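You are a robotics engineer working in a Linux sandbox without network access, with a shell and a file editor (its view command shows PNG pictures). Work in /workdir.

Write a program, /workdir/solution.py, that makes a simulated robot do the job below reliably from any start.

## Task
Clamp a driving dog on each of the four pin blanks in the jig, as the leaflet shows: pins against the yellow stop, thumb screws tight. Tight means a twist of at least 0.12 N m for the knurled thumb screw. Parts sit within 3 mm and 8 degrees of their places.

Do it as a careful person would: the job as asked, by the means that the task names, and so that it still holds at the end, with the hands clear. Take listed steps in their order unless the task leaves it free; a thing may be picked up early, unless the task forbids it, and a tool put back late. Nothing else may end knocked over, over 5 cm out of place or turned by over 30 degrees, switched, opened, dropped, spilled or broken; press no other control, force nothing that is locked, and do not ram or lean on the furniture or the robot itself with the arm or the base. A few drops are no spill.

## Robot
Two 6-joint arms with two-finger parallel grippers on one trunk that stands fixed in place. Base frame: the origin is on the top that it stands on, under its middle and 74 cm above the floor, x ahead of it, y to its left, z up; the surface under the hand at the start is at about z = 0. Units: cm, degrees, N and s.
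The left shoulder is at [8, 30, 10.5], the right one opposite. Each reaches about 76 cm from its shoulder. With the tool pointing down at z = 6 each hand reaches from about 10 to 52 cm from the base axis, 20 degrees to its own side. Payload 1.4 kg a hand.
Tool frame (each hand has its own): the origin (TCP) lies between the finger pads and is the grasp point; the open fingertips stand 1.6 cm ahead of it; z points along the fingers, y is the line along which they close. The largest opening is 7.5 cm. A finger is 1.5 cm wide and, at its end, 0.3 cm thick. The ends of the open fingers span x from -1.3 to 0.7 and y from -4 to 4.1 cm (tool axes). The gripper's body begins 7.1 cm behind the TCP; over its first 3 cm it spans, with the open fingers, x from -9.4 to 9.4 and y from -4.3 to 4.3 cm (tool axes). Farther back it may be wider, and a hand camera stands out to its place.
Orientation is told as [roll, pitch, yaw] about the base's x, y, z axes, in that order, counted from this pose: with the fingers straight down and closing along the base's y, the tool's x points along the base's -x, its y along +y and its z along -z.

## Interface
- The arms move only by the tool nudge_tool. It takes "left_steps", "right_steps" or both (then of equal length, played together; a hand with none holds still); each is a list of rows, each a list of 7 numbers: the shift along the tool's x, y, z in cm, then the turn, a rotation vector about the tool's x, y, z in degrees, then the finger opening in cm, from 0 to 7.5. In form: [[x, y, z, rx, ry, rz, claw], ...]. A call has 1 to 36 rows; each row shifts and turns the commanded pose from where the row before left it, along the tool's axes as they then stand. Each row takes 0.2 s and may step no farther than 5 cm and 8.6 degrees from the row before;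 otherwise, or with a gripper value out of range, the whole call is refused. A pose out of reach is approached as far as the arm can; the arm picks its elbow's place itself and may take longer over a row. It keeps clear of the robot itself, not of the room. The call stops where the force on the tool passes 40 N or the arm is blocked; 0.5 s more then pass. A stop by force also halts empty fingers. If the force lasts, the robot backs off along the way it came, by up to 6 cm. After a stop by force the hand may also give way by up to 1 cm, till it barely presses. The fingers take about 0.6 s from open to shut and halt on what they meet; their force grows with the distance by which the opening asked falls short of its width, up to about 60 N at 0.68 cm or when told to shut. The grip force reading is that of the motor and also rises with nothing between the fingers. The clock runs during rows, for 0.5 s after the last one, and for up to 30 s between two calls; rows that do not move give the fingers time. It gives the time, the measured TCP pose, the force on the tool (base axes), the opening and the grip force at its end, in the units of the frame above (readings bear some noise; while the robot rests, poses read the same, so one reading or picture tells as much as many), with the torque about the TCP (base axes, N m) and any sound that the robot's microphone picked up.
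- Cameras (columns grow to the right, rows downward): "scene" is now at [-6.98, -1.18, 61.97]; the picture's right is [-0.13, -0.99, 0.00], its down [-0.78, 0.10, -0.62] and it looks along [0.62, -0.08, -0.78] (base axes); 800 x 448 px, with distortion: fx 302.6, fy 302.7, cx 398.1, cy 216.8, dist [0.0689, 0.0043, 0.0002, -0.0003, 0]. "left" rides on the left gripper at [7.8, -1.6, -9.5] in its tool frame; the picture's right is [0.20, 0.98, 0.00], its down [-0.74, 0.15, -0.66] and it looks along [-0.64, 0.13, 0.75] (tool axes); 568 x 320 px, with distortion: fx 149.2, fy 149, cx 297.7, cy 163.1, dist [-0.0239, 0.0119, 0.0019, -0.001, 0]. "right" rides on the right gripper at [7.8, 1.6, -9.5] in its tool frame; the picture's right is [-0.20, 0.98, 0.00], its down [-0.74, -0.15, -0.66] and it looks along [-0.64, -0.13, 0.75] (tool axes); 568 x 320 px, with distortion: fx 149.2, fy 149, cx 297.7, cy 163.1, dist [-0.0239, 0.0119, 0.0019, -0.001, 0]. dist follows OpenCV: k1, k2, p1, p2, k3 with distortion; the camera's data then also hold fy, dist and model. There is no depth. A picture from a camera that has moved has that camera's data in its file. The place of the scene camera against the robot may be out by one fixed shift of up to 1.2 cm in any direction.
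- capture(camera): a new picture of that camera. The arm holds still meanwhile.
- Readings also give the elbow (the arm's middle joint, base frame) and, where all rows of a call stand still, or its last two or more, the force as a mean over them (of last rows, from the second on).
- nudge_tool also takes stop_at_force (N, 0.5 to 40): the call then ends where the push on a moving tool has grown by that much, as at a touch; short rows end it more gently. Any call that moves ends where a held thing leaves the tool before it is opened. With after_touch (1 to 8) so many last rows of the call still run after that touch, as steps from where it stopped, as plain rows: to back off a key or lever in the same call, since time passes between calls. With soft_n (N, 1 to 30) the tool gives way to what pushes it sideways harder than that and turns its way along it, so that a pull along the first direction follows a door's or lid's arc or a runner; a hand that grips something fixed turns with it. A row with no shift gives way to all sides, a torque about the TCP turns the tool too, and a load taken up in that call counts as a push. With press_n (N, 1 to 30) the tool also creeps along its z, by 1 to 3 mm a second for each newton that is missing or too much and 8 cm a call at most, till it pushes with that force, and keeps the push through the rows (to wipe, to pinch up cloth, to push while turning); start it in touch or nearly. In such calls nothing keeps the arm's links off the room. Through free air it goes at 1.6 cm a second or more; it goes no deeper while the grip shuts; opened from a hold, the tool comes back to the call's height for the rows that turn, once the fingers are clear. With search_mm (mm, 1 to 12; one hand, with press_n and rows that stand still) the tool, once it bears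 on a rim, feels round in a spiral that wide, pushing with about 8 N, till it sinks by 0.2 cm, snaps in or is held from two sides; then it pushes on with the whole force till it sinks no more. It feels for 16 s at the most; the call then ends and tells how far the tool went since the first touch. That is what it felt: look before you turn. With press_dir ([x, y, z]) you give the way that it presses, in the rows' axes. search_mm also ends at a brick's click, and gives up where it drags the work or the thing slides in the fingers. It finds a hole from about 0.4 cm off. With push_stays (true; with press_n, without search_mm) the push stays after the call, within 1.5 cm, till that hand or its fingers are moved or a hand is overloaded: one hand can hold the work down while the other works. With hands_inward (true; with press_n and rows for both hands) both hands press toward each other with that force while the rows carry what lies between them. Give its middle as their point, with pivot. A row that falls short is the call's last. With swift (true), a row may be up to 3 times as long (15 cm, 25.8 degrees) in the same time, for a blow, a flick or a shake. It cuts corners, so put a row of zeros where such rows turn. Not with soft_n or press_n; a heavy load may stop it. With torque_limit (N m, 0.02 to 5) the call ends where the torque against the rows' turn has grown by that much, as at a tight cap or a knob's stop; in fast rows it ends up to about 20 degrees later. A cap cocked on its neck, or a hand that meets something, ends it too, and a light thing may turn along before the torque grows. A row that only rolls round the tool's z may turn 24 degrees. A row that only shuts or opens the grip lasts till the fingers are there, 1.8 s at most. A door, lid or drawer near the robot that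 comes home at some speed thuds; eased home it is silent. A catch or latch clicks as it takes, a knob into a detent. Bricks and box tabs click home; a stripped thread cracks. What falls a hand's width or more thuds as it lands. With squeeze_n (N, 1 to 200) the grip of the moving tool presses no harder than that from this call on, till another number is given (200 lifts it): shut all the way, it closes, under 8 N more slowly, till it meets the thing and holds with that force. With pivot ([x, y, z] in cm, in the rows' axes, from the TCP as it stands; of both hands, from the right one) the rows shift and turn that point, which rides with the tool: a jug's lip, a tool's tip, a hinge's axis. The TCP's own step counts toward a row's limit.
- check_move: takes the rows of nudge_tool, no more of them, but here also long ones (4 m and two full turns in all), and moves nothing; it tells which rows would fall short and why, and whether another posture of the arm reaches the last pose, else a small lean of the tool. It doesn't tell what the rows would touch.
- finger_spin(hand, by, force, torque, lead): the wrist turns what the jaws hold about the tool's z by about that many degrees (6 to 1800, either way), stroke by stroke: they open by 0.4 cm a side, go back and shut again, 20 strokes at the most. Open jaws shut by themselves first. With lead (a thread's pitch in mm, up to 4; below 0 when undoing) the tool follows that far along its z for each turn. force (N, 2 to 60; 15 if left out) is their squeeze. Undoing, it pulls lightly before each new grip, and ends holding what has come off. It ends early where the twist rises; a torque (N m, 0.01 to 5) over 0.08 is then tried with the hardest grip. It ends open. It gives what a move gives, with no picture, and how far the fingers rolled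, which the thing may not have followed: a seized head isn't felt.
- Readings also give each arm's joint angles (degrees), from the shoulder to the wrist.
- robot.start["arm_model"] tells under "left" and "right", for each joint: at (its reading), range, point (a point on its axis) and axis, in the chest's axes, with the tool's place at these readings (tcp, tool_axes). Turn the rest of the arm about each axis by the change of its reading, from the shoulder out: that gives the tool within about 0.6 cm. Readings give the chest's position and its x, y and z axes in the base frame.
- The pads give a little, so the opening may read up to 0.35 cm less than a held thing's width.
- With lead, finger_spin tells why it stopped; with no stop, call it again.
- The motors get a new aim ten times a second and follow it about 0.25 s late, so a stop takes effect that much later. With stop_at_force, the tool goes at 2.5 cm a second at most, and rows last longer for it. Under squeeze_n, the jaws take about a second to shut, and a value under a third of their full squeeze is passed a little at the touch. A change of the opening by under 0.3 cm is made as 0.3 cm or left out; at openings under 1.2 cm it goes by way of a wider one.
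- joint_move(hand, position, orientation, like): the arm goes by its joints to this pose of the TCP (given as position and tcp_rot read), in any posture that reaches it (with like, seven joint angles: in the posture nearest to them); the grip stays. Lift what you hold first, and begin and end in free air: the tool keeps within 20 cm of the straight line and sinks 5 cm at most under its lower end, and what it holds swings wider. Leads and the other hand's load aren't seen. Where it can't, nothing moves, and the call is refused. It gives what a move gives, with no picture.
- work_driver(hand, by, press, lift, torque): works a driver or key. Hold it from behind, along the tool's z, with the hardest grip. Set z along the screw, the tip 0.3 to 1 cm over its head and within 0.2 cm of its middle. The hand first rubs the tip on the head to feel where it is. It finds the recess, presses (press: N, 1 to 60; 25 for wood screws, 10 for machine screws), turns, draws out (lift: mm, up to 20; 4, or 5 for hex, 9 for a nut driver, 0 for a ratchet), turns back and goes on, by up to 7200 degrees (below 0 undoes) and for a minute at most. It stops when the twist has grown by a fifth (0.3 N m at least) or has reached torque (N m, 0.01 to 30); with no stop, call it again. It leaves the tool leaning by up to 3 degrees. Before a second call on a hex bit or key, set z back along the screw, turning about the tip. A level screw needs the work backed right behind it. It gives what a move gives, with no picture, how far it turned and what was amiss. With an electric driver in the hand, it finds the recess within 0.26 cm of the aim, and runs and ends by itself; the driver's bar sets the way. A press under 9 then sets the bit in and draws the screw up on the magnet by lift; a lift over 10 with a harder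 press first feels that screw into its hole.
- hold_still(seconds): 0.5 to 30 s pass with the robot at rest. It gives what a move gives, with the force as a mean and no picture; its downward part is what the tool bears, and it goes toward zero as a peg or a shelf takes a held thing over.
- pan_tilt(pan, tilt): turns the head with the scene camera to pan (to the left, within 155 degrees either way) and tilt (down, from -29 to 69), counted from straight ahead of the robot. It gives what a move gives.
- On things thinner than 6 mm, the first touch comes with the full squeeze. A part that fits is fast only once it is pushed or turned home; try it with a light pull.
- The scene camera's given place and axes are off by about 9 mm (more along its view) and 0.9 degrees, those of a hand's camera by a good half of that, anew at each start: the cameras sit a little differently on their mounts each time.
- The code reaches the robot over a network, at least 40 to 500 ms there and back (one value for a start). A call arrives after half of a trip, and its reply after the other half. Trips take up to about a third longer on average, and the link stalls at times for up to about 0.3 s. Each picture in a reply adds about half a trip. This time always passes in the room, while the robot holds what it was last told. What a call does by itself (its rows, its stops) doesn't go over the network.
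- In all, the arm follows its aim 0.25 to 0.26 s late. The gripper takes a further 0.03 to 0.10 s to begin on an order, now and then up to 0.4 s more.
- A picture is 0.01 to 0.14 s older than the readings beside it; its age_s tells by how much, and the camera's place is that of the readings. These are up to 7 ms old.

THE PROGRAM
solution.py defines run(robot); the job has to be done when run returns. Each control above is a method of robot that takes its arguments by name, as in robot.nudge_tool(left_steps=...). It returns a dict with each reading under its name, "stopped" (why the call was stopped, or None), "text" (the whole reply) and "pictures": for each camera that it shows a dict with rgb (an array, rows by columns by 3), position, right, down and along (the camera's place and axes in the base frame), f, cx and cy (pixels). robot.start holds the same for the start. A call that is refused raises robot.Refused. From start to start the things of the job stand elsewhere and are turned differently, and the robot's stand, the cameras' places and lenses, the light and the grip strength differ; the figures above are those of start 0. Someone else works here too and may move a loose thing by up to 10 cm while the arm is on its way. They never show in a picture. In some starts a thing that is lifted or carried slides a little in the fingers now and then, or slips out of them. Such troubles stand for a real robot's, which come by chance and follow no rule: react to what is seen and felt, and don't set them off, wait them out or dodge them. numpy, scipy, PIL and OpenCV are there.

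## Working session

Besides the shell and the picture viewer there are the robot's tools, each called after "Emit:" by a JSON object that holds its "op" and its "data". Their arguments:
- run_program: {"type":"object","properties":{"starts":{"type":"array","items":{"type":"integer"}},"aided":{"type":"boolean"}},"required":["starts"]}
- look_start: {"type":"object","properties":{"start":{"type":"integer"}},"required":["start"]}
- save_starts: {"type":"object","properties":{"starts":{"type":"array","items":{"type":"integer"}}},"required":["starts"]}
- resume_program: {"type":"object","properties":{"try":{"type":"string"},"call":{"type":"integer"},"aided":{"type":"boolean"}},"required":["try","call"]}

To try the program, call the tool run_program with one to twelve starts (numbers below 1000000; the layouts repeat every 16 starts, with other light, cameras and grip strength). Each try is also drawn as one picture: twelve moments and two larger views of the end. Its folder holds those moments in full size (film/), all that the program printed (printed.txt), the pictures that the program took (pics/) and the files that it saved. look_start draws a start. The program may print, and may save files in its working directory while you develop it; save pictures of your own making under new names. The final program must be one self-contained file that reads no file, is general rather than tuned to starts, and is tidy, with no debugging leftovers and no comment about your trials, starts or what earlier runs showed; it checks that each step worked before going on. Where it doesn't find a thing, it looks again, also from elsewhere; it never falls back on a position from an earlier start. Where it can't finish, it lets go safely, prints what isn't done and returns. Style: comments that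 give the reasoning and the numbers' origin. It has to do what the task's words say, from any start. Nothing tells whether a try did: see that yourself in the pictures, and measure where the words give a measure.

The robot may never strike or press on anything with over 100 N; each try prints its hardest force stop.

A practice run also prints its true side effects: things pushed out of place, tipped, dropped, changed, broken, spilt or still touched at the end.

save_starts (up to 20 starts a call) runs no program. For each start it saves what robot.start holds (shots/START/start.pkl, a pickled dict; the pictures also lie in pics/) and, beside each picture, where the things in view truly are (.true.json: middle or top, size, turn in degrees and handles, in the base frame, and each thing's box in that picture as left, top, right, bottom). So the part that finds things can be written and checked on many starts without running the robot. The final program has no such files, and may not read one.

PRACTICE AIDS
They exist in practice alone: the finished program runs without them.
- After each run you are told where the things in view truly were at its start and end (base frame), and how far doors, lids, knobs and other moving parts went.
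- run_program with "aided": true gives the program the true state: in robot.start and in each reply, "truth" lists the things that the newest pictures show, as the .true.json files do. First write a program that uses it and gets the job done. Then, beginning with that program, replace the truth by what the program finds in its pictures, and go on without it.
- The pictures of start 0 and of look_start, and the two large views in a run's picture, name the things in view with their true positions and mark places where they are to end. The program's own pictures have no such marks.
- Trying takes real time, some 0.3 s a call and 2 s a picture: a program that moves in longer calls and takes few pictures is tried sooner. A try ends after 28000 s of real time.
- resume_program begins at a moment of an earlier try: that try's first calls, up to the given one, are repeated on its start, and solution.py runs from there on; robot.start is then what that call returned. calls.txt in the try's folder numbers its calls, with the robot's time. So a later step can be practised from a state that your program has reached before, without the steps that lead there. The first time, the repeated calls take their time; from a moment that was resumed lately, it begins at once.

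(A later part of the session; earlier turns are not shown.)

```bash
cd /workdir && ls -la . src dev && wc -l src/*.py && cat src/a_geometry.py src/b_chain.py
```

```text
.:
total 80
drwxr-xr-x  8 agent agent  4096 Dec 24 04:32 .
drwxr-xr-x 22 root  root   4096 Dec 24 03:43 ..
drwxr-xr-x  2 agent agent  4096 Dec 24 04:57 dev
drwxr-xr-x  2 agent agent  4096 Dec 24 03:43 pics
drwxr-xr-x 12 agent agent  4096 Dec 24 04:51 runs
drwxr-xr-x 38 agent agent  4096 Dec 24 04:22 shots
-rw-r--r--  1 agent agent 46269 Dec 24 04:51 solution.py
drwxr-xr-x  2 agent agent  4096 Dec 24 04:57 src
drwxr-xr-x  3 agent agent  4096 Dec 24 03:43 start0

dev:
total 224588
drwxr-xr-x 2 agent agent     4096 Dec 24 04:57 .
drwxr-xr-x 8 agent agent     4096 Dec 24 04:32 ..
-rw-r--r-- 1 agent agent     1520 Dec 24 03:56 ba.py
-rw-r--r-- 1 agent agent     1786 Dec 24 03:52 base0.py
-rw-r--r-- 1 agent agent      204 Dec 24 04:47 build.py
-rw-r--r-- 1 agent agent      812 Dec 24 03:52 e1.py
-rw-r--r-- 1 agent agent     1185 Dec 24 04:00 e2.py
-rw-r--r-- 1 agent agent      529 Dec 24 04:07 e3.py
-rw-r--r-- 1 agent agent       98 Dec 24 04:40 env.sh
-rw-r--r-- 1 agent agent     3372 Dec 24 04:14 fing.pkl
-rw-r--r-- 1 agent agent     3559 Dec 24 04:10 fing.py
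-rw-r--r-- 1 agent agent 93167577 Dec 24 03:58 jig.pkl
-rw-r--r-- 1 agent agent 90174782 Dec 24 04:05 jig2.pkl
-rw-r--r-- 1 agent agent     1217 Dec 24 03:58 kin0.py
-rw-r--r-- 1 agent agent      511 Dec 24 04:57 layouts.py
-rw-r--r-- 1 agent agent      956 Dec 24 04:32 lib.py
-rw-r--r-- 1 agent agent 46542229 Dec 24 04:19 parts.pkl
-rw-r--r-- 1 agent agent     1583 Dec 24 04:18 parts.py
-rw-r--r-- 1 agent agent      807 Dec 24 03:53 sheet.py
-rw-r--r-- 1 agent agent      806 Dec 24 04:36 show.py
-rw-r--r-- 1 agent agent    10149 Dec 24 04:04 vis0.py
-rw-r--r-- 1 agent agent      862 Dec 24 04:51 x1.py

src:
total 84
drwxr-xr-x 2 agent agent  4096 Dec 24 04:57 .
drwxr-xr-x 8 agent agent  4096 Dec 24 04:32 ..
-rw-r--r-- 1 agent agent  2192 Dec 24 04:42 a_geometry.py
-rw-r--r-- 1 agent agent  6255 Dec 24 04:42 b_chain.py
-rw-r--r-- 1 agent agent  7827 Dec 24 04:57 c_shapes.py
-rw-r--r-- 1 agent agent  4086 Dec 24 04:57 d_belief.py
-rw-r--r-- 1 agent agent 10834 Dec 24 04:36 e_view.py
-rw-r--r-- 1 agent agent  5426 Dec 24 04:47 f_plan_view.py
-rw-r--r-- 1 agent agent 11194 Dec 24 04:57 g_arm.py
-rw-r--r-- 1 agent agent  5678 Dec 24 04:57 h_room.py
-rw-r--r-- 1 agent agent  3656 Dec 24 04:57 i_grasp.py
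-rw-r--r-- 1 agent agent  4654 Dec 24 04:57 j_bench.py
   75 src/a_geometry.py
  120 src/b_chain.py
  166 src/c_shapes.py
  103 src/d_belief.py
  206 src/e_view.py
  108 src/f_plan_view.py
  217 src/g_arm.py
  101 src/h_room.py
   75 src/i_grasp.py
   84 src/j_bench.py
 1255 total
"""Clamps a driving dog on each of four pin blanks, in the leaflet's order: dogs, pins, thumb screws.

The holes leave under a millimetre of room, while the arms read centimetres wrong and stick in
their joints. So the program keeps one estimate (a Kalman filter) of where each thing is and of how
each arm and camera errs, feeds it by fitting the things' outlines to the pictures, and steers the
joints with their friction allowed for. Units: cm, degrees, N. A pose is a 4 x 4 matrix.
"""
import cv2
import numpy as np
from scipy.fft import irfft2, rfft2
from scipy.sparse.csgraph import dijkstra
from scipy.spatial import ConvexHull
from scipy.spatial.transform import Rotation


class Trouble(Exception):
    """A step did not work; the text says what was seen or felt."""


# ---------------------------------------------------------------------------------- geometry

def frame(place=(0, 0, 0), axes=np.eye(3)):
    pose = np.eye(4)
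    pose[:3, :3], pose[:3, 3] = axes, place
    return pose


def shift(x=0, y=0, z=0):
    return frame((x, y, z))


def turn(x=0, y=0, z=0):
    return step((0, 0, 0, x, y, z))


def step(move):
    """The pose reached by a shift (first three numbers) and a rotation vector (last three)."""
    return frame(move[:3], cv2.Rodrigues(np.radians(np.array(move[3:], float)))[0])


def inv(pose):
    return frame(-pose[:3, 3] @ pose[:3, :3], pose[:3, :3].T)


def gap(a, b):
    """The step, in a's axes, that leads from pose a to pose b."""
    d = inv(a) @ b
    return np.r_[d[:3, 3], Rotation.from_matrix(d[:3, :3]).as_rotvec(degrees=True)]


def apply(pose, points):
    return np.asarray(points) @ pose[:3, :3].T + pose[:3, 3]


def norm(v):
    return np.sqrt(np.einsum('...i,...i', v, v))


def unit(v):
    return v / (norm(v)[..., None] + 1e-12)


def angle(a, b):
    return np.degrees(np.arccos(np.clip(np.einsum('...i,...i', unit(a), unit(b)), -1, 1)))


def line(a, b, count):
    """Poses along the straight way from a to b, without a itself."""
    return np.array([a @ step(gap(a, b) * k / count) for k in range(1, count + 1)])


UP = np.array([0., 0, 1])
DOWNWARD = np.diag([-1., 1, -1, 1])  # the tool's pose at roll = pitch = yaw = 0


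# -------------------------------------------------------------------------------- kinematics

JOINTS = [0, 1, 3, 4, 5, 6]  # of the seven angles in a reading, the third never moves
SQUARE = np.array([0., 0, 90, 0, 90, 0])  # upper arm upright, forearm and tool straight ahead
TIP = 1.6  # the fingertips stand this far ahead of the TCP


def hand_balls():
    """Balls that fill the gripper, as (x, y, z, radius, finger) with the fingers shut.

    A finger is a wedge whose outline was measured in the hand cameras' pictures; the body's
    sizes are those of the robot's description.
    """
    balls = []
    for z in (1.45, 1, .5, 0, -.6, -1.3, -2.1, -3, -4, -5, -6.2):
        back = np.interp(-z, (-1.6, 3.7, 4.8), (-.8, -4.6, -9.4))
        front = np.interp(-z, (-1.6, 1.3), (.5, .7))
        radius = np.interp(-z, (-1.6, 1.3, 5), (.15, .4, 1.35))
        count = int((front - back - 2 * radius) / max(.6, 1.5 * radius)) + 2
        for x in np.linspace(back + radius, front - radius, count):
            balls += [(x, side * radius, z, radius, side) for side in (-1, 1)]
    balls += [(x, y, -8.3, 1.5, 0) for x in (-8, -5.6, -3.2, -.7) for y in (-2.9, 0, 2.9)]
    balls += [(-4.4, 0, z, 3.3, 0) for z in (-11, -14, -17)]
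    return np.array(balls + [(-8, 0, -10, 1.6, 0)])


HAND_BALLS = hand_balls()
# (link, ahead of the base axis, height, radius) in the square posture, from the scene pictures
LINK_BALLS = np.array(
    [(0, 0, 3, 4.6), (0, 1, 9.5, 5), (1, 2, 16, 3.6), (1, 2, 21, 3.6), (1, 2, 26, 4),
     (1, 2, 31, 5), (1, 2, 37, 5.5), (2, 5, 43, 5.8), (2, 12, 44, 4.5), (2, 17, 44, 4.2),
     (2, 22, 44, 4.2), (2, 27, 43.5, 4.5), (3, 30, 46, 4), (3, 34, 48.5, 3.8)])


class Chain:
    """One arm as its motors see it: poses from joint angles and back, for many at once."""

    def __init__(self, start, side):
        model = start['arm_model'][side]
        chest = frame(start['chest position'], np.transpose(start['chest axes']))
        self.low, self.high = np.array(model['range'], float)[JOINTS].T
        self.zero = np.array(model['at'])[JOINTS]
        self.points = apply(chest, model['point'])[JOINTS]
        self.axes = unit(np.array(model['axis'])[JOINTS] @ chest[:3, :3].T)
        axes = Rotation.from_matrix(np.transpose(model['tool_axes'])).as_matrix()
        self.tcp = chest @ frame(model['tcp'], axes)
        # Counted from the square posture, the links' lengths can be read off directly.
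        self.points, self.axes, self.tcp = self.joints(SQUARE)
        self.zero = SQUARE
        self.base = self.points[0]

    def links(self, q):
        """How each link has moved from the posture self.zero."""
        a = np.radians(q - self.zero)[..., None, None]
        k = np.cross(np.eye(3), self.axes[:, None])
        links = np.zeros(a.shape[:-2] + (4, 4))
        links[..., :3, :3] = np.eye(3) + np.sin(a) * k + (1 - np.cos(a)) * (k @ k)
        links[..., :3, 3] = self.points - (links[..., :3, :3] @ self.points[..., None])[..., 0]
        links[..., 3, 3] = 1
        for j in range(1, 6):
            links[..., j, :, :] = links[..., j - 1, :, :] @ links[..., j, :, :]
        return links

    def tool(self, q):
        return self.links(q)[..., 5, :, :] @ self.tcp

    def joints(self, q):
        """Each joint's point and axis, and the tool's pose."""
        links = self.links(q)
        points = (links[:, :3, :3] @ self.points[..., None])[..., 0] + links[:, :3, 3]
        return points, (links[:, :3, :3] @ self.axes[..., None])[..., 0], links[5] @ self.tcp

    def jacobian(self, q):
        """The tool's step, in its own axes, for a degree of each joint."""
        points, axes, tool = self.joints(q)
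        moves = np.radians(np.cross(axes, tool[:3, 3] - points))
        return np.c_[moves @ tool[:3, :3], axes @ tool[:3, :3]].T

    def solve(self, poses):
        """Elbow-up joint angles for the poses; NaN beyond the arm's length."""
        shoulder, elbow, wrist, crossing = self.points[1:5].copy()
        crossing[2] = self.points[5, 2]  # where the last two joints' axes meet
        upper, fore, neck = norm(elbow - shoulder), norm(wrist - elbow), crossing[0] - wrist[0]
        w = poses[..., :3, :3] @ apply(inv(self.tcp), crossing) + poses[..., :3, 3] - self.base
        swing = np.arctan2(w[..., 1], w[..., 0])
        a = poses[..., :3, :3] @ self.tcp[:3, :3].T
        c, s = np.cos(swing)[..., None], np.sin(swing)[..., None]
        ahead, aside = c * a[..., 0, :] + s * a[..., 1, :], c * a[..., 1, :] - s * a[..., 0, :]
        pitch = np.arctan2(-a[..., 2, 0], ahead[..., 0])
        yaw = np.arcsin(np.clip(aside[..., 0], -1, 1))
        roll = np.arctan2(-aside[..., 2], aside[..., 1])
        r = norm(w[..., :2]) - neck * np.cos(pitch) - (shoulder - self.base)[0]
        z = w[..., 2] + neck * np.sin(pitch) - (shoulder - self.base)[2]
        bend = (r * r + z * z - upper ** 2 - fore ** 2) / (2 * upper * fore)
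        bend = np.arccos(np.where(abs(bend) < 1, bend, np.nan))
        lean = np.arctan2(r, z) - np.arctan2(fore * np.sin(bend), upper + fore * np.cos(bend))
        bend = bend + np.arcsin((wrist - elbow)[2] / fore) - np.pi / 2
        q = np.stack([swing, lean, bend, pitch - lean - bend, yaw, roll], -1)
        return SQUARE + np.degrees(q) * np.sign(self.axes.sum(1))

    def margin(self, q):
        """Degrees left to the nearest limit.

        The elbow is kept from straightening (at 14) and the shoulder from leaning far back,
        where no camera has looked.
        """
        low = np.maximum(self.low, (-180, -45, 20, -180, 10, -180))
        return np.nan_to_num(np.minimum(q - low, self.high - q).min(-1), nan=-99)

    def balls(self, q, hand):
        """Centres of the link balls and then of the hand's balls, for each posture in q."""
        links = self.links(q)
        own = links[..., LINK_BALLS[:, 0].astype(int), :3, :]
        x, y = self.base[0] + LINK_BALLS[:, 1:2], self.base[1]
        arm = own[..., 0] * x + own[..., 1] * y + own[..., 2] * LINK_BALLS[:, 2:3] + own[..., 3]
        tool = links[..., 5, :, :] @ self.tcp
        held = hand[:, :3] @ np.swapaxes(tool[..., :3, :3], -1, -2) + tool[..., None, :3, 3]
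        return np.concatenate([arm, held], -2), np.r_[LINK_BALLS[:, 3], hand[:, 3]]
```

```bash
cd /workdir && cat src/c_shapes.py src/d_belief.py
```

```text
# ------------------------------------------------------------------------------------ shapes
# All sizes were measured by fitting these outlines to close pictures from several sides.

class Shape:
    """Edges for the cameras to find, convex lumps that hide things, and bounds for the arms."""

    def __init__(self):
        self.edges, self.lumps, self.bounds = [], [], []

    @staticmethod
    def layout(outline, level, axis):
        points = np.full((len(outline), 3), float(level))
        points[:, [(axis + 1) % 3, (axis + 2) % 3]] = outline
        return points

    def prism(self, outline, low, high, axis=2, smooth=False, lumps=(slice(None),), foot=True):
        """An anticlockwise outline drawn out along an axis.

        A smooth side shows only as a silhouette. lumps splits a hollow outline into convex parts.
        Without foot, the lower edges are left out: they are lost in shadow or in the next part.
        """
        a, b, end = self.layout(outline, low, axis), self.layout(outline, high, axis), np.eye(3)[axis]
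        sides = unit(np.cross(np.roll(a, -1, 0) - a, end))
        for i in range(len(a)):
            self.edges += [(b[i - 1], b[i], sides[i - 1], end, False),
                           (a[i], b[i], sides[i - 1], sides[i], smooth)]
            if foot:
                self.edges.append((a[i - 1], a[i], sides[i - 1], -end, False))
        for part in lumps:
            sides = unit(np.cross(np.roll(a[part], -1, 0) - a[part], end))
            self.lumps.append(np.c_[np.r_[sides, [end, -end]],
                                    np.r_[(sides * a[part]).sum(1), high, -low]])
        axes = np.roll(np.eye(3), 2 - axis, 1)
        corner, far = a.min(0), b.max(0)
        self.bounds.append((frame((corner + far) / 2, axes), (far - corner) @ axes / 2, smooth))
        return self

    def box(self, x0, x1, y0, y1, z0, z1, **options):
        return self.prism([(x0, y0), (x1, y0), (x1, y1), (x0, y1)], z0, z1, **options)

    @staticmethod
    def circle(middle, radius, count):
        t = (np.arange(count) + .5) * 2 * np.pi / count
        return middle + radius * (1 + 3.3 / count ** 2) * np.c_[np.cos(t), np.sin(t)]

    def rod(self, radius, low, high, axis=2, middle=(0, 0), **options):
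        return self.prism(self.circle(middle, radius, 24), low, high, axis, True, **options)

    def rim(self, radius, level, axis=2, middle=(0, 0), facing=1):
        """The mouth of a hole."""
        a, out = self.layout(self.circle(middle, radius, 16), level, axis), np.eye(3)[axis] * facing
        self.edges += [(a[i - 1], a[i], out, out, False) for i in range(16)]
        return self

    def done(self):
        """Packs the lists into arrays and lays points 1.2 mm apart along the edges."""
        a, b, self.face1, self.face2, self.smooth = map(np.array, zip(*self.edges))
        counts = np.ceil(norm(b - a) / .12).astype(int)
        self.owner = np.repeat(np.arange(len(a)), counts)
        along = np.concatenate([(np.arange(n) + .5) / n for n in counts])[:, None]
        self.points = a[self.owner] + along * (b - a)[self.owner]
        self.strides = ((b - a) / counts[:, None])[self.owner]
        self.middles = (a + b) / 2
        self.planes = np.concatenate(self.lumps)
        self.first = np.cumsum([0] + [len(lump) for lump in self.lumps[:-1]])
        corner, far = np.r_[a, b].min(0), np.r_[a, b].max(0)
        self.hull = (frame((corner + far) / 2), (far - corner) / 2, False)
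        return self

    def hides(self, eye, points):
        """Whether the sight lines from eye to the points pass through the shape."""
        rise = (points - eye) @ self.planes[:, :3].T + 1e-9
        reach = (self.planes[:, 3] - .03 - self.planes[:, :3] @ eye) / rise
        enter = np.maximum.reduceat(np.where(rise < 0, reach, 0), self.first, 1)
        leave = np.minimum.reduceat(np.where(rise > 0, reach, 1), self.first, 1)
        return (enter < leave).any(1)


# The jig's origin is on the table under the middle of the row of holes; x points to the stop.
STATIONS = (-10.5, -3.5, 3.5, 10.5)
RAIL_TOP, STOP_FACE, AXIS_HEIGHT = 3.74, 2.15, 5.38
V_BLOCKS, V_HALF = (-10.6, -3.4), .7


def jig_shape():
    jig = Shape().box(-12.71, 3.25, -15.86, 15.86, 0, .58, foot=False)
    jig.box(-1.19, 1.23, -12.98, 12.98, .58, RAIL_TOP).box(STOP_FACE, 3.12, -12.96, 12.96, .58, 6.06)
    cheek = np.array([(RAIL_TOP, .775), (4.21, .775), (4.58, .924), (4.58, 1.21), (RAIL_TOP, 1.21)])
    vee = np.array([(0, .58), (1.49, .58), (1.49, 5.77), (1.24, 5.77), (0, 4.535),
                    (-1.24, 5.77), (-1.49, 5.77), (-1.49, .58)])
    for y in STATIONS:
        jig.prism(cheek, y - 1.4, y + 1.4, 1).prism(cheek[::-1] * (1, -1), y - 1.4, y + 1.4, 1)
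        jig.rim(.37, RAIL_TOP, middle=(0, y))
        for x in V_BLOCKS:
            jig.prism(vee + (y, 0), x - V_HALF, x + V_HALF, 0, lumps=(slice(5), [4, 5, 6, 7, 0]))
    return jig.done()


# A dog's origin is the middle of its ring, x along the bore, z toward the threaded boss.
BOSS_TOP, TAIL = 1.9, 4.6
# A screw's origin is the middle of its head, a pin's its own middle with x along it.
HEAD_RADIUS, HEAD_HALF, SHANK = 1.09, .5, 2.3
PIN_RADIUS, PIN_HALF = .6, 7.5


def dog_shape():
    dog = Shape().rod(1.7, -.69, .69, 0).rim(.78, .69, 0).rim(.78, -.69, 0, facing=-1)
    dog.rod(.65, 1.4, BOSS_TOP, foot=False).rim(.3, BOSS_TOP)
    return dog.rod(.3, -TAIL, -1.5).done()


def rest_shape():
    rest = Shape()
    for side in (-1, 1):
        y0, y1 = sorted((3.43 * side, 5. * side))
        rest.box(-8.2, 8.2, y0, y1, 0, 2)
        for x in np.add.outer(PIN_PLACES, (-1.035, 1.035)).ravel():
            rest.box(x - .345, x + .345, y0, y1, 2, 2.68, foot=False)
        rest.box(7.4 * side - .8, 7.4 * side + .8, -3.43, 3.43, 0, .8)
    return rest.done()


def sheet_at(height):
    """How far behind its easel's middle the leaflet is at a height: it leans back by 30 degrees."""
    return height * .571 - 9.9


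def leaflet_shape():
    """An A3 sheet on an easel. Only the sheet is sought; the easel is given its full width."""
    low, high = (sheet_at(.4), .4), (sheet_at(26.1), 26.1)
    sheet = Shape().prism([low, (low[0] + .3, .3), (high[0] + .3, 26), high], -21.2, 21.2, 0)
    corners = np.array([(-21.2, *low), (21.2, *low), (21.2, *high), (-21.2, *high)])
    front = np.array([0, -.87, .5])
    sheet.edges = [(corners[i - 1], corners[i], front, -front, False) for i in range(4)]
    sheet.bounds = [(shift(0, sheet_at(13.2), 13.2) @ turn(-30), np.array([21.2, .3, 15]), False),
                    (shift(0, 5.5, 10) @ turn(20), np.array([21.2, .3, 10.6]), False),
                    (shift(0, 0, .3), np.array([21.2, 9.65, .3]), False)]
    return sheet.done()


PIN_PLACES = (-6.3, -2.1, 2.1, 6.3)
SHAPES = {
    'jig': jig_shape(),
    'leaflet': leaflet_shape(),
    'dog': dog_shape(),
    'pin': Shape().rod(PIN_RADIUS, -PIN_HALF, PIN_HALF, 0).done(),
    'screw': Shape().rod(HEAD_RADIUS, -HEAD_HALF, HEAD_HALF).rod(.3, -SHANK, -.4).done(),
    'dog block': Shape().box(-5.75, 5.75, -5.25, 5.25, 0, 2.8).done(),
    'pin rest': rest_shape(),
    'screw block': Shape().box(-4.5, 4.5, -4.5, 4.5, 0, 1.72).done(),
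}
STORES = {'dog': 'dog block', 'pin': 'pin rest', 'screw': 'screw block'}
# where the parts wait in their stores
PLACES = {
    'dog': [shift(x, y, 5) @ turn(z=90) for x in (-3.2, 3.2) for y in (-3.2, 3.2)],
    'pin': [shift(x, 0, 2.6) @ turn(z=90) for x in PIN_PLACES],
    'screw': [shift(x, y, 2.7) for x in (-2.6, 2.6) for y in (-2.6, 2.6)],
}
# balls (x, y, z, radius) round a part that is carried
PART_BALLS = {
    'dog': np.array([(0, 0, 0, 1.8)] + [(0, 0, z, .35) for z in np.linspace(-TAIL + .3, -2, 4)]),
    'pin': np.array([(x, 0, 0, .7) for x in np.linspace(-7, 7, 13)]),
    'screw': np.array([(0, 0, 0, 1.2), (0, 0, .3 - SHANK, .35)]),
}


# ------------------------------------------------------------------------------- the estimate

class Belief:
    """A Kalman filter over all unknown errors. It also stands for the base frame."""

    def __init__(self):
        self.x, self.cov = np.zeros(0), np.zeros((0, 0))

    def pose(self):
        return np.eye(4)

    def unknowns(self):
        return np.zeros(0, int)

    def add(self, spread):
        index = np.arange(len(spread)) + len(self.x)
        self.x, self.cov = np.pad(self.x, (0, len(index))), np.pad(self.cov, (0, len(index)))
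        self.loosen(index, spread)
        return index

    def loosen(self, index, spread):
        self.cov[index, index] += np.square(spread)

    def relation(self, a, b):
        """b's pose in a's frame, the unknowns that bear on it, and its step for each of them."""
        index = np.setxor1d(a.unknowns(), b.unknowns())
        pose, slopes = inv(a.pose()) @ b.pose(), []
        for i in index:
            self.x[i] += 1e-4
            d = inv(a.pose() @ pose) @ b.pose() * 1e4
            self.x[i] -= 1e-4
            slopes.append([*d[:3, 3], *np.degrees([d[2, 1], d[0, 2], d[1, 0]])])
        return pose, index, np.transpose(slopes)

    def expect(self, a, b):
        """b's pose in a's frame and the covariance of its error, in b's axes."""
        pose, index, slopes = self.relation(a, b)
        return pose, slopes @ self.cov[np.ix_(index, index)] @ slopes.T + 1e-6 * np.eye(6)

    def learn(self, a, b, pose, weight, pull=np.zeros(6)):
        """Takes in a measurement of b's pose in a's frame.

        It comes as the curvature (weight) and slope (pull) of its log likelihood at pose, so
        that it may leave some directions open. The second round mends the linearisation.
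        """
        before = self.x.copy()
        for _ in range(2):
            now, index, slopes = self.relation(a, b)
            cross = self.cov[:, index] @ slopes.T
            gain = cross @ np.linalg.inv(np.eye(6) + weight @ slopes @ cross[index])
            miss = slopes @ (self.x - before)[index] - gap(pose, now)
            self.x = before + gain @ (weight @ miss + pull)
        self.cov -= gain @ weight @ cross.T
        self.cov = (self.cov + self.cov.T) / 2


class Thing:
    """Something rigid whose pose on its parent (the table, a store, a hand) is uncertain."""

    def __init__(self, belief, kind, parent=None, pose=np.eye(4), spread=np.zeros(6)):
        self.belief, self.kind, self.shape = belief, kind, SHAPES.get(kind)
        self.index = belief.add(np.zeros(6))
        self.put(parent, pose, spread)

    def put(self, parent, pose, spread):
        """Forgets what was known; with no parent, the thing's place is unknown."""
        self.parent, self.nominal = parent, pose
        self.belief.x[self.index] = self.belief.cov[self.index] = self.belief.cov[:, self.index] = 0
        self.loosen(spread)

    def loosen(self, spread):
        self.belief.loosen(self.index, spread)

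    def pass_to(self, parent, spread, snap=None):
        """Changes the parent and keeps what is known of the pose.

        snap turns that pose into the one that the new parent enforces, and also gives the
        directions (rows of steps) in which it does.
        """
        pose, index, slopes = self.belief.relation(parent, self)
        if snap:
            pose, fixed = snap(pose)
            slopes = slopes - fixed.T @ fixed @ slopes
        cov = self.belief.cov
        cross = slopes @ cov[index]
        cross[:, self.index] = cross[:, index] @ slopes.T
        cov[self.index], cov[:, self.index] = cross, cross.T
        self.parent, self.nominal, self.belief.x[self.index] = parent, pose, 0
        self.loosen(spread)

    def local(self):
        return self.nominal @ step(self.belief.x[self.index])

    def pose(self):
        return self.parent.pose() @ self.local()

    def unknowns(self):
        return np.r_[self.parent.unknowns(), self.index]

    def known(self):
        return self.parent is not None and (not isinstance(self.parent, Thing) or self.parent.known())
```

```bash
cd /workdir && cat src/e_view.py src/f_plan_view.py
```

```text
# ------------------------------------------------------------------------------------ seeing

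BINS = 8  # edge directions are told apart in steps of 22.5 degrees


def ramp(value, zero, one):
    return np.clip((value - zero) / (one - zero), 0, 1).astype(np.float32)


def sample(image, pixels, method=cv2.INTER_LINEAR):
    return cv2.remap(image, pixels.astype(np.float32), None, method)


def shadowed(eye, points, centres, radii):
    """Whether the sight lines from eye to the points pass through any of the balls."""
    rays, centres = points - eye, centres - eye
    dots, lengths = rays @ centres.T, norm(rays)[:, None] ** 2
    t = np.clip(dots / lengths, 0, 1)
    return (norm(centres) ** 2 - t * (2 * dots - t * lengths) < radii ** 2).any(1)


class Fit:
    """An outline laid on a picture: its pose before the camera and how well the edges agree."""
    pose, weight, pull = np.eye(4), np.zeros((6, 6)), np.zeros(6)
    count, quality, surprise = 0, 0., 0.

    def merit(self):
        """Edges found beyond the third that clutter yields by chance, less the prior's doubt."""
        return (self.quality - .3) * self.count - self.surprise / 2


class View:
    """One picture, with the camera that took it and whatever may stand in its way."""

    def __init__(self, picture, eye, things, balls):
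        self.eye, self.belief, self.things, self.balls = eye, eye.belief, things, balls
        self.focal = np.array([picture['f'], picture['fy']])
        self.centre, self.lens = np.array([picture['cx'], picture['cy']]), picture['dist']
        image = picture['rgb'].astype(np.float32)
        self.size = np.array(image.shape[1::-1])
        # Exposure differs between cameras, so all are brought to one brightness.
        self.image = image * (130 / np.percentile(image[::4, ::4].mean(2), 70)).astype(np.float32)
        self.nearest = None

    def pixels(self, points):
        p = points[..., :2] / np.maximum(points[..., 2:], .1)
        r = np.minimum(norm(p)[..., None] ** 2, 9)
        k1, k2, p1, p2, k3 = self.lens
        skew = np.array([p2, p1])
        bent = p * (1 + r * (k1 + r * (k2 + r * k3)) + 2 * (p @ skew)[..., None]) + r * skew
        return bent * self.focal + self.centre

    def framed(self, points, border=3):
        uv = self.pixels(points)
        return (points[..., 2] > 1) & ((uv > border) & (uv < self.size - 1 - border)).all(-1)

    def outline(self, group, spacing=3.):
        """Visible points, some pixels apart, on a group's edges, in its first member's frame."""
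        camera, home = self.eye.pose(), inv(group[0].pose())
        points, strides = [], []
        for thing in group:
            shape, pose = thing.shape, thing.pose()
            seen = inv(camera) @ pose
            sight = inv(seen)[:3, 3] - shape.middles
            one, two = (sight * shape.face1).sum(1) > 0, (sight * shape.face2).sum(1) > 0
            facing = np.where(shape.smooth, one ^ two, one | two)[shape.owner]
            p, s = shape.points[facing], shape.strides[facing]
            inside = self.framed(apply(seen, p))
            p, s = p[inside], s[inside]
            run = np.cumsum(norm(self.pixels(apply(seen, p + s)) - self.pixels(apply(seen, p))))
            kept = np.diff(run // spacing, prepend=0) > 0
            points.append(apply(pose, p[kept]))
            strides.append(s[kept] @ pose[:3, :3].T)
        points, strides = np.concatenate(points), np.concatenate(strides)
        if group[0].kind != 'fingers':
            free = ~self.hidden(points)
            points, strides = points[free], strides[free]
        return apply(home, points), strides @ home[:3, :3].T

    def hidden(self, points):
        eye = self.eye.pose()[:3, 3]
        hidden = shadowed(eye, points, *self.balls)
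        for thing in self.things:
            if thing.known():
                pose, (middle, half, _) = thing.pose(), thing.shape.hull
                near = ~hidden & shadowed(eye, points, (pose @ middle)[None, :3, 3], norm(half))
                if near.any():
                    hidden[near] = thing.shape.hides(apply(inv(pose), eye), apply(inv(pose), points[near]))
        return hidden

    def project(self, pose, points, strides):
        """Pixels, directions across the edges, and the pixels' motion for each step of the pose."""
        uv = self.pixels(apply(pose, points))
        across = unit(self.pixels(apply(pose, points + strides / 10)) - uv)[:, ::-1] * (-1, 1)
        flow = [self.pixels(apply(pose @ step(d), points)) - uv for d in np.eye(6) * 1e-3]
        return uv, across, np.stack(flow, -1) * 1e3

    def edge_table(self):
        """For each direction and pixel, the nearest edge pixel that runs about that way."""
        if self.nearest is None:
            soft = cv2.GaussianBlur(self.image, (0, 0), .7)
            gx, gy = cv2.Sobel(soft, -1, 1, 0), cv2.Sobel(soft, -1, 0, 1)
            edges = cv2.Canny(gx.astype(np.int16), gy.astype(np.int16), 25, 50, L2gradient=True) > 0
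            twice = np.arctan2(2 * (gx * gy).sum(2), (gx * gx - gy * gy).sum(2))
            tables = []
            for k in range(BINS):
                chosen = edges & (np.cos(twice - 2 * np.pi * k / BINS) > .7)
                chosen[0, 0] = True
                _, label = cv2.distanceTransformWithLabels(
                    (~chosen).astype(np.uint8), cv2.DIST_L2, 5, labelType=cv2.DIST_LABEL_PIXEL)
                tables.append(np.argwhere(chosen)[:, ::-1].astype(np.int16)[label - 1])
            self.nearest = np.array(tables)
        return self.nearest

    def search(self, pose, cov, points, strides):
        """Steps from the expected pose that lay the outline on edges, the best few first.

        Thousands of draws from the prior are ranked by their distance to like edges, and the
        best of them are pulled onto those edges.
        """
        thin = slice(None, None, len(points) // 160 + 1)
        uv, across, flow = self.project(pose, points[thin], strides[thin])
        slopes = np.einsum('ni,nik->nk', across, flow)
        doubt = np.sqrt(np.einsum('nik,kl,nil', flow, cov, flow) / len(uv))
        if doubt < 1.2:
            return [np.zeros(6)]
        kind = np.rint(np.arctan2(across[:, 1], across[:, 0]) * BINS / np.pi).astype(int) % BINS
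        firm = np.linalg.inv(cov)

        def misses(moves):
            turned = Rotation.from_rotvec(moves[:, 3:], degrees=True).as_matrix()
            at = self.pixels(apply(pose, points[thin] @ turned.transpose(0, 2, 1) + moves[:, None, :3]))
            cell = np.clip(np.rint(at), 0, self.size - 1).astype(int)
            return self.edge_table()[kind, cell[..., 1], cell[..., 0]] - at

        def ranked(moves, reach):
            near = np.exp(-.5 * (norm(misses(moves)) / reach) ** 2).sum(1)
            return moves[np.argsort(.25 * ((moves @ firm) * moves).sum(1) - near)]

        draws = np.random.default_rng(0).normal(size=(int(min(3000, 100 + 30 * doubt ** 2)), 6))
        draws[0] = 0
        reach = np.clip(doubt / 3, 1.5, 5)
        moves = ranked(1.3 * draws @ np.linalg.cholesky(cov).T, reach)[:120]
        for reach in np.geomspace(reach * 1.5, 1.2, 8):
            miss = misses(moves)
            weighted = (1 + (norm(miss) / reach) ** 2)[..., None] ** -2 * slopes / reach ** 2
            pull = np.einsum('hnk,hn->hk', weighted, (miss * across).sum(2)) - moves @ firm
            curve = weighted.transpose(0, 2, 1) @ slopes + firm
            moves = moves + np.linalg.solve(curve, pull[..., None])[..., 0]
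        best = []
        for move in ranked(moves, 1):
            if len(best) < 3 and all(norm(flow @ (move - other)).mean() > 1.5 for other in best):
                best.append(move)
        return best

    def edges_near(self, uv, across, reach):
        """Offset across each point to the likeliest edge, to a fraction of a pixel, and its strength."""
        offsets = np.arange(-np.ceil(reach) - 1, np.ceil(reach) + 1.1, .5)
        comb, along = uv[:, None] + offsets[:, None] * across[:, None], across[:, None, ::-1] * (1, -1)
        before, on, after = (sample(self.image, comb + k * along, cv2.INTER_CUBIC) for k in (-1, 0, 1))
        profile = (before + on + after) / 3
        slope = norm(profile[:, 2:] - profile[:, :-2])
        left, mid, right = slope[:, :-2], slope[:, 1:-1], slope[:, 2:]
        peak = (mid >= left) & (mid > right)
        offset = offsets[2:-2] + peak * .25 * (right - left) / np.maximum(2 * mid - left - right, 1e-6)
        # A slope of 10 grey levels a pixel counts half; so does an edge that crosses at 30 degrees.
        askew = norm(after - before)[:, 2:-2] / 2
        strength = peak * mid ** 2 / (mid ** 2 + 3 * askew ** 2 + 100)
        pick = np.arange(len(uv)), np.argmax(strength * np.exp(-(offset / reach) ** 2), 1)
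        return offset[pick], strength[pick]

    def refine(self, expected, cov, move, points, strides):
        fit, firm = Fit(), np.linalg.inv(cov)
        fit.pose = expected @ step(move)
        for reach in (2.5, 2, 1.5, 1.5):
            uv, across, flow = self.project(fit.pose, points, strides)
            offset, strength = self.edges_near(uv, across, reach)
            strength = strength * self.framed(apply(fit.pose, points))
            slopes, move = np.einsum('ni,nik->nk', across, flow), np.zeros(6)
            for scale in (.7, .5, .35, .35):
                # Neighbouring points err alike, so each counts as if it were good to 0.7 pixels.
                trust = strength / (1 + ((offset - slopes @ move) / (reach * scale)) ** 2) ** 2 / .5
                fit.weight = (slopes.T * trust) @ slopes
                pull = slopes.T @ (trust * offset) - firm @ gap(expected, fit.pose)
                move = np.linalg.solve(fit.weight + firm, pull)
            fit.pose, offset = fit.pose @ step(move), offset - slopes @ move
        fit.pull, moved = slopes.T @ (trust * offset), gap(expected, fit.pose)
        fit.count, fit.surprise = len(uv), moved @ firm @ moved
        fit.quality = np.mean(ramp(strength, .15, .6) * (abs(offset) < .7))
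        return fit

    def fit(self, group):
        """Fits the outline of things that move as one, starting from what is believed of the first."""
        points, strides = self.outline(group)
        if len(points) < 12:
            return Fit()
        expected, cov = self.belief.expect(self.eye, group[0])
        return max((self.refine(expected, cov, move, points, strides)
                    for move in self.search(expected, cov, points, strides)), key=Fit.merit)

    def accept(self, thing, fit):
        # However many edges agree, the shapes themselves are only true to 0.1 mm and 0.05 degrees.
        floor = np.linalg.inv(np.eye(6) + fit.weight * np.repeat((.01, .05), 3) ** 2)
        self.belief.learn(self.eye, thing, fit.pose, floor @ fit.weight, floor @ fit.pull)


CELL = .4
TABLE_X, TABLE_Y = np.arange(-6, 102, CELL), np.arange(-84, 60, CELL)  # all that the arms can reach
TABLE = np.dstack(np.broadcast_arrays(TABLE_X[:, None], TABLE_Y, 0))
PADDED = (320, 384)


class TopView:
    """A picture laid out flat at a given height, to find things wherever they stand.

    Colours are taken as log ratios against the table's wood, which cancels the light's cast.
    """

    def __init__(self, view):
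        self.view = view
        logs = np.log(cv2.GaussianBlur(view.image, (0, 0), .7) + 8)
        red, green, blue = cv2.split(logs)
        self.colours = np.dstack([logs.mean(2), red - blue, green - (red + blue) / 2])
        flat, seen = self.flat(0)
        near = norm(TABLE - (25, -15, 0)) < 40  # the table before the robot
        wood = flat[(seen > 0) & near]
        wood = wood[wood[:, 1] > .1]
        self.colours -= np.median(wood, 0) if len(wood) else (4.8, .4, .04)

    def flat(self, height):
        camera = self.view.eye.pose()
        grid = TABLE + UP * height
        points = apply(inv(camera), grid)
        coarse = grid[1::3, 1::3]
        seen = self.view.framed(points[1::3, 1::3])
        seen[seen] = ~self.view.hidden(coarse[seen])
        return sample(self.colours, self.view.pixels(points)), np.kron(seen, np.ones((3, 3), np.float32))

    def layer(self, name, height):
        """The spectrum of a colour's evidence: from -1 to 1, and 0 where the table isn't seen."""
        flat, seen = self.flat(height)
        light, warm, green = cv2.split(flat)
        if name == 'lines':  # twice the direction across the edges, as cosine and sine
            soft = cv2.GaussianBlur(light, (0, 0), .5)
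            slope = cv2.Sobel(soft, -1, 0, 1) + 1j * cv2.Sobel(soft, -1, 1, 0)
            twice = slope ** 2 / (abs(slope) ** 2 + .5)
            return rfft2(np.float32([twice.real, twice.imag]) * seen, PADDED)
        yes = {'blue': ramp(warm, -.4, -.6),
               'yellow': ramp(warm, .1, .35) * ramp(green, .08, .16),
               'white': ramp(light, 0, .25) * ramp(warm, -.15, -.27),
               'dark': ramp(light, -.35, -.8),
               'grey': ramp(warm, -.03, -.25)}[name]
        return rfft2((2 * yes - 1) * seen, PADDED)

    def candidates(self, marks, yaws, allowed):
        """The best poses on the table for a pattern of marks, as (score, pose), best first.

        A mark is (colour, height, points, weight); a full match scores about 1.
        """
        layers = {key: self.layer(*key) for key in {mark[:2] for mark in marks}}
        best, best_yaw = np.full(allowed.shape, -9.), 0
        for yaw in yaws:
            kernels, spectrum = {key: np.zeros(PADDED, np.float32) for key in layers}, 0
            for name, height, points, weight in marks:
                cells = np.rint(points @ turn(z=yaw)[:2, :2].T / CELL).astype(int)
                np.add.at(kernels[name, height], tuple(-cells.T), weight / len(cells))
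            for key, layer in layers.items():
                if key[0] == 'lines':
                    layer = np.tensordot(np.float32(turn(z=2 * yaw)[:2, 0]), layer, 1)
                spectrum = spectrum + layer * rfft2(kernels[key])
            score = irfft2(spectrum, PADDED)[:len(TABLE_X), :len(TABLE_Y)] - 9 * ~allowed
            best_yaw, best = np.where(score > best, yaw, best_yaw), np.maximum(best, score)
        while True:
            i, j = np.unravel_index(best.argmax(), best.shape)
            yield best[i, j], shift(TABLE_X[i], TABLE_Y[j]) @ turn(z=best_yaw[i, j])
            best[max(i - 8, 0):i + 9, max(j - 8, 0):j + 9] = -9


def patch(x0, x1, y0, y1):
    return np.mgrid[x0:x1 + .01:.25, y0:y1 + .01:.25].reshape(2, -1).T


def band(inner, outer):
    points = patch(-outer, outer, -outer, outer)
    return points[(norm(points) >= inner) & (norm(points) <= outer)]


def pattern(kind, places):
    """Marks by which a thing shows from above; places are the poses of the parts that it holds."""
    def around(points):
        return np.concatenate([points + place[:2, 3] for place in places])

    if kind == 'jig':
        border = np.r_[patch(-15.5, -14, -16, 16), patch(-13, 3, 17, 18.5), patch(-13, 3, -18.5, -17)]
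        return [('blue', .6, patch(-12.5, 0, -15.5, 15.5), .5), ('blue', .6, border, -.2),
                ('yellow', 5, patch(2.2, 3, -12.5, 12.5), .3)]
    if kind == 'leaflet':
        def strips(name, height, weight, *spans):
            y = sheet_at(height)
            return name, height, np.concatenate([patch(*span, y, y) for span in spans]), weight

        sides = (-25, -22), (22, 25)
        return [strips('white', 1, .15, (-20, 20)), strips('white', 11, .15, (-20, 20)),
                strips('white', 22, .15, (-20, 20)), strips('white', 29, -.1, (-20, 20)),
                strips('white', 1, -.05, *sides), strips('white', 11, -.05, *sides),
                strips('white', 22, -.05, *sides), ('white', 1, patch(-20, 20, -14, -11.5), -.1),
                strips('blue', 16.5, .08, (-17, -11)), strips('blue', 5.4, .12, (-3, 3), (9, 19))]
    if kind == 'pin rest':
        return [('lines', 2.6, around(patch(-.6, .6, -7, 7)), 2),
                ('lines', 2.6, around(np.r_[patch(1.8, 2.4, -7, 7), patch(-2.4, -1.8, -7, 7)]), -2)]
    name, height, size = ('grey', 5.3, 1) if kind == 'dog block' else ('dark', 2.9, .8)
    return [(name, height, around(band(0, size)), .5), (name, height, around(band(2.2, 3.1)), -.5)]
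```

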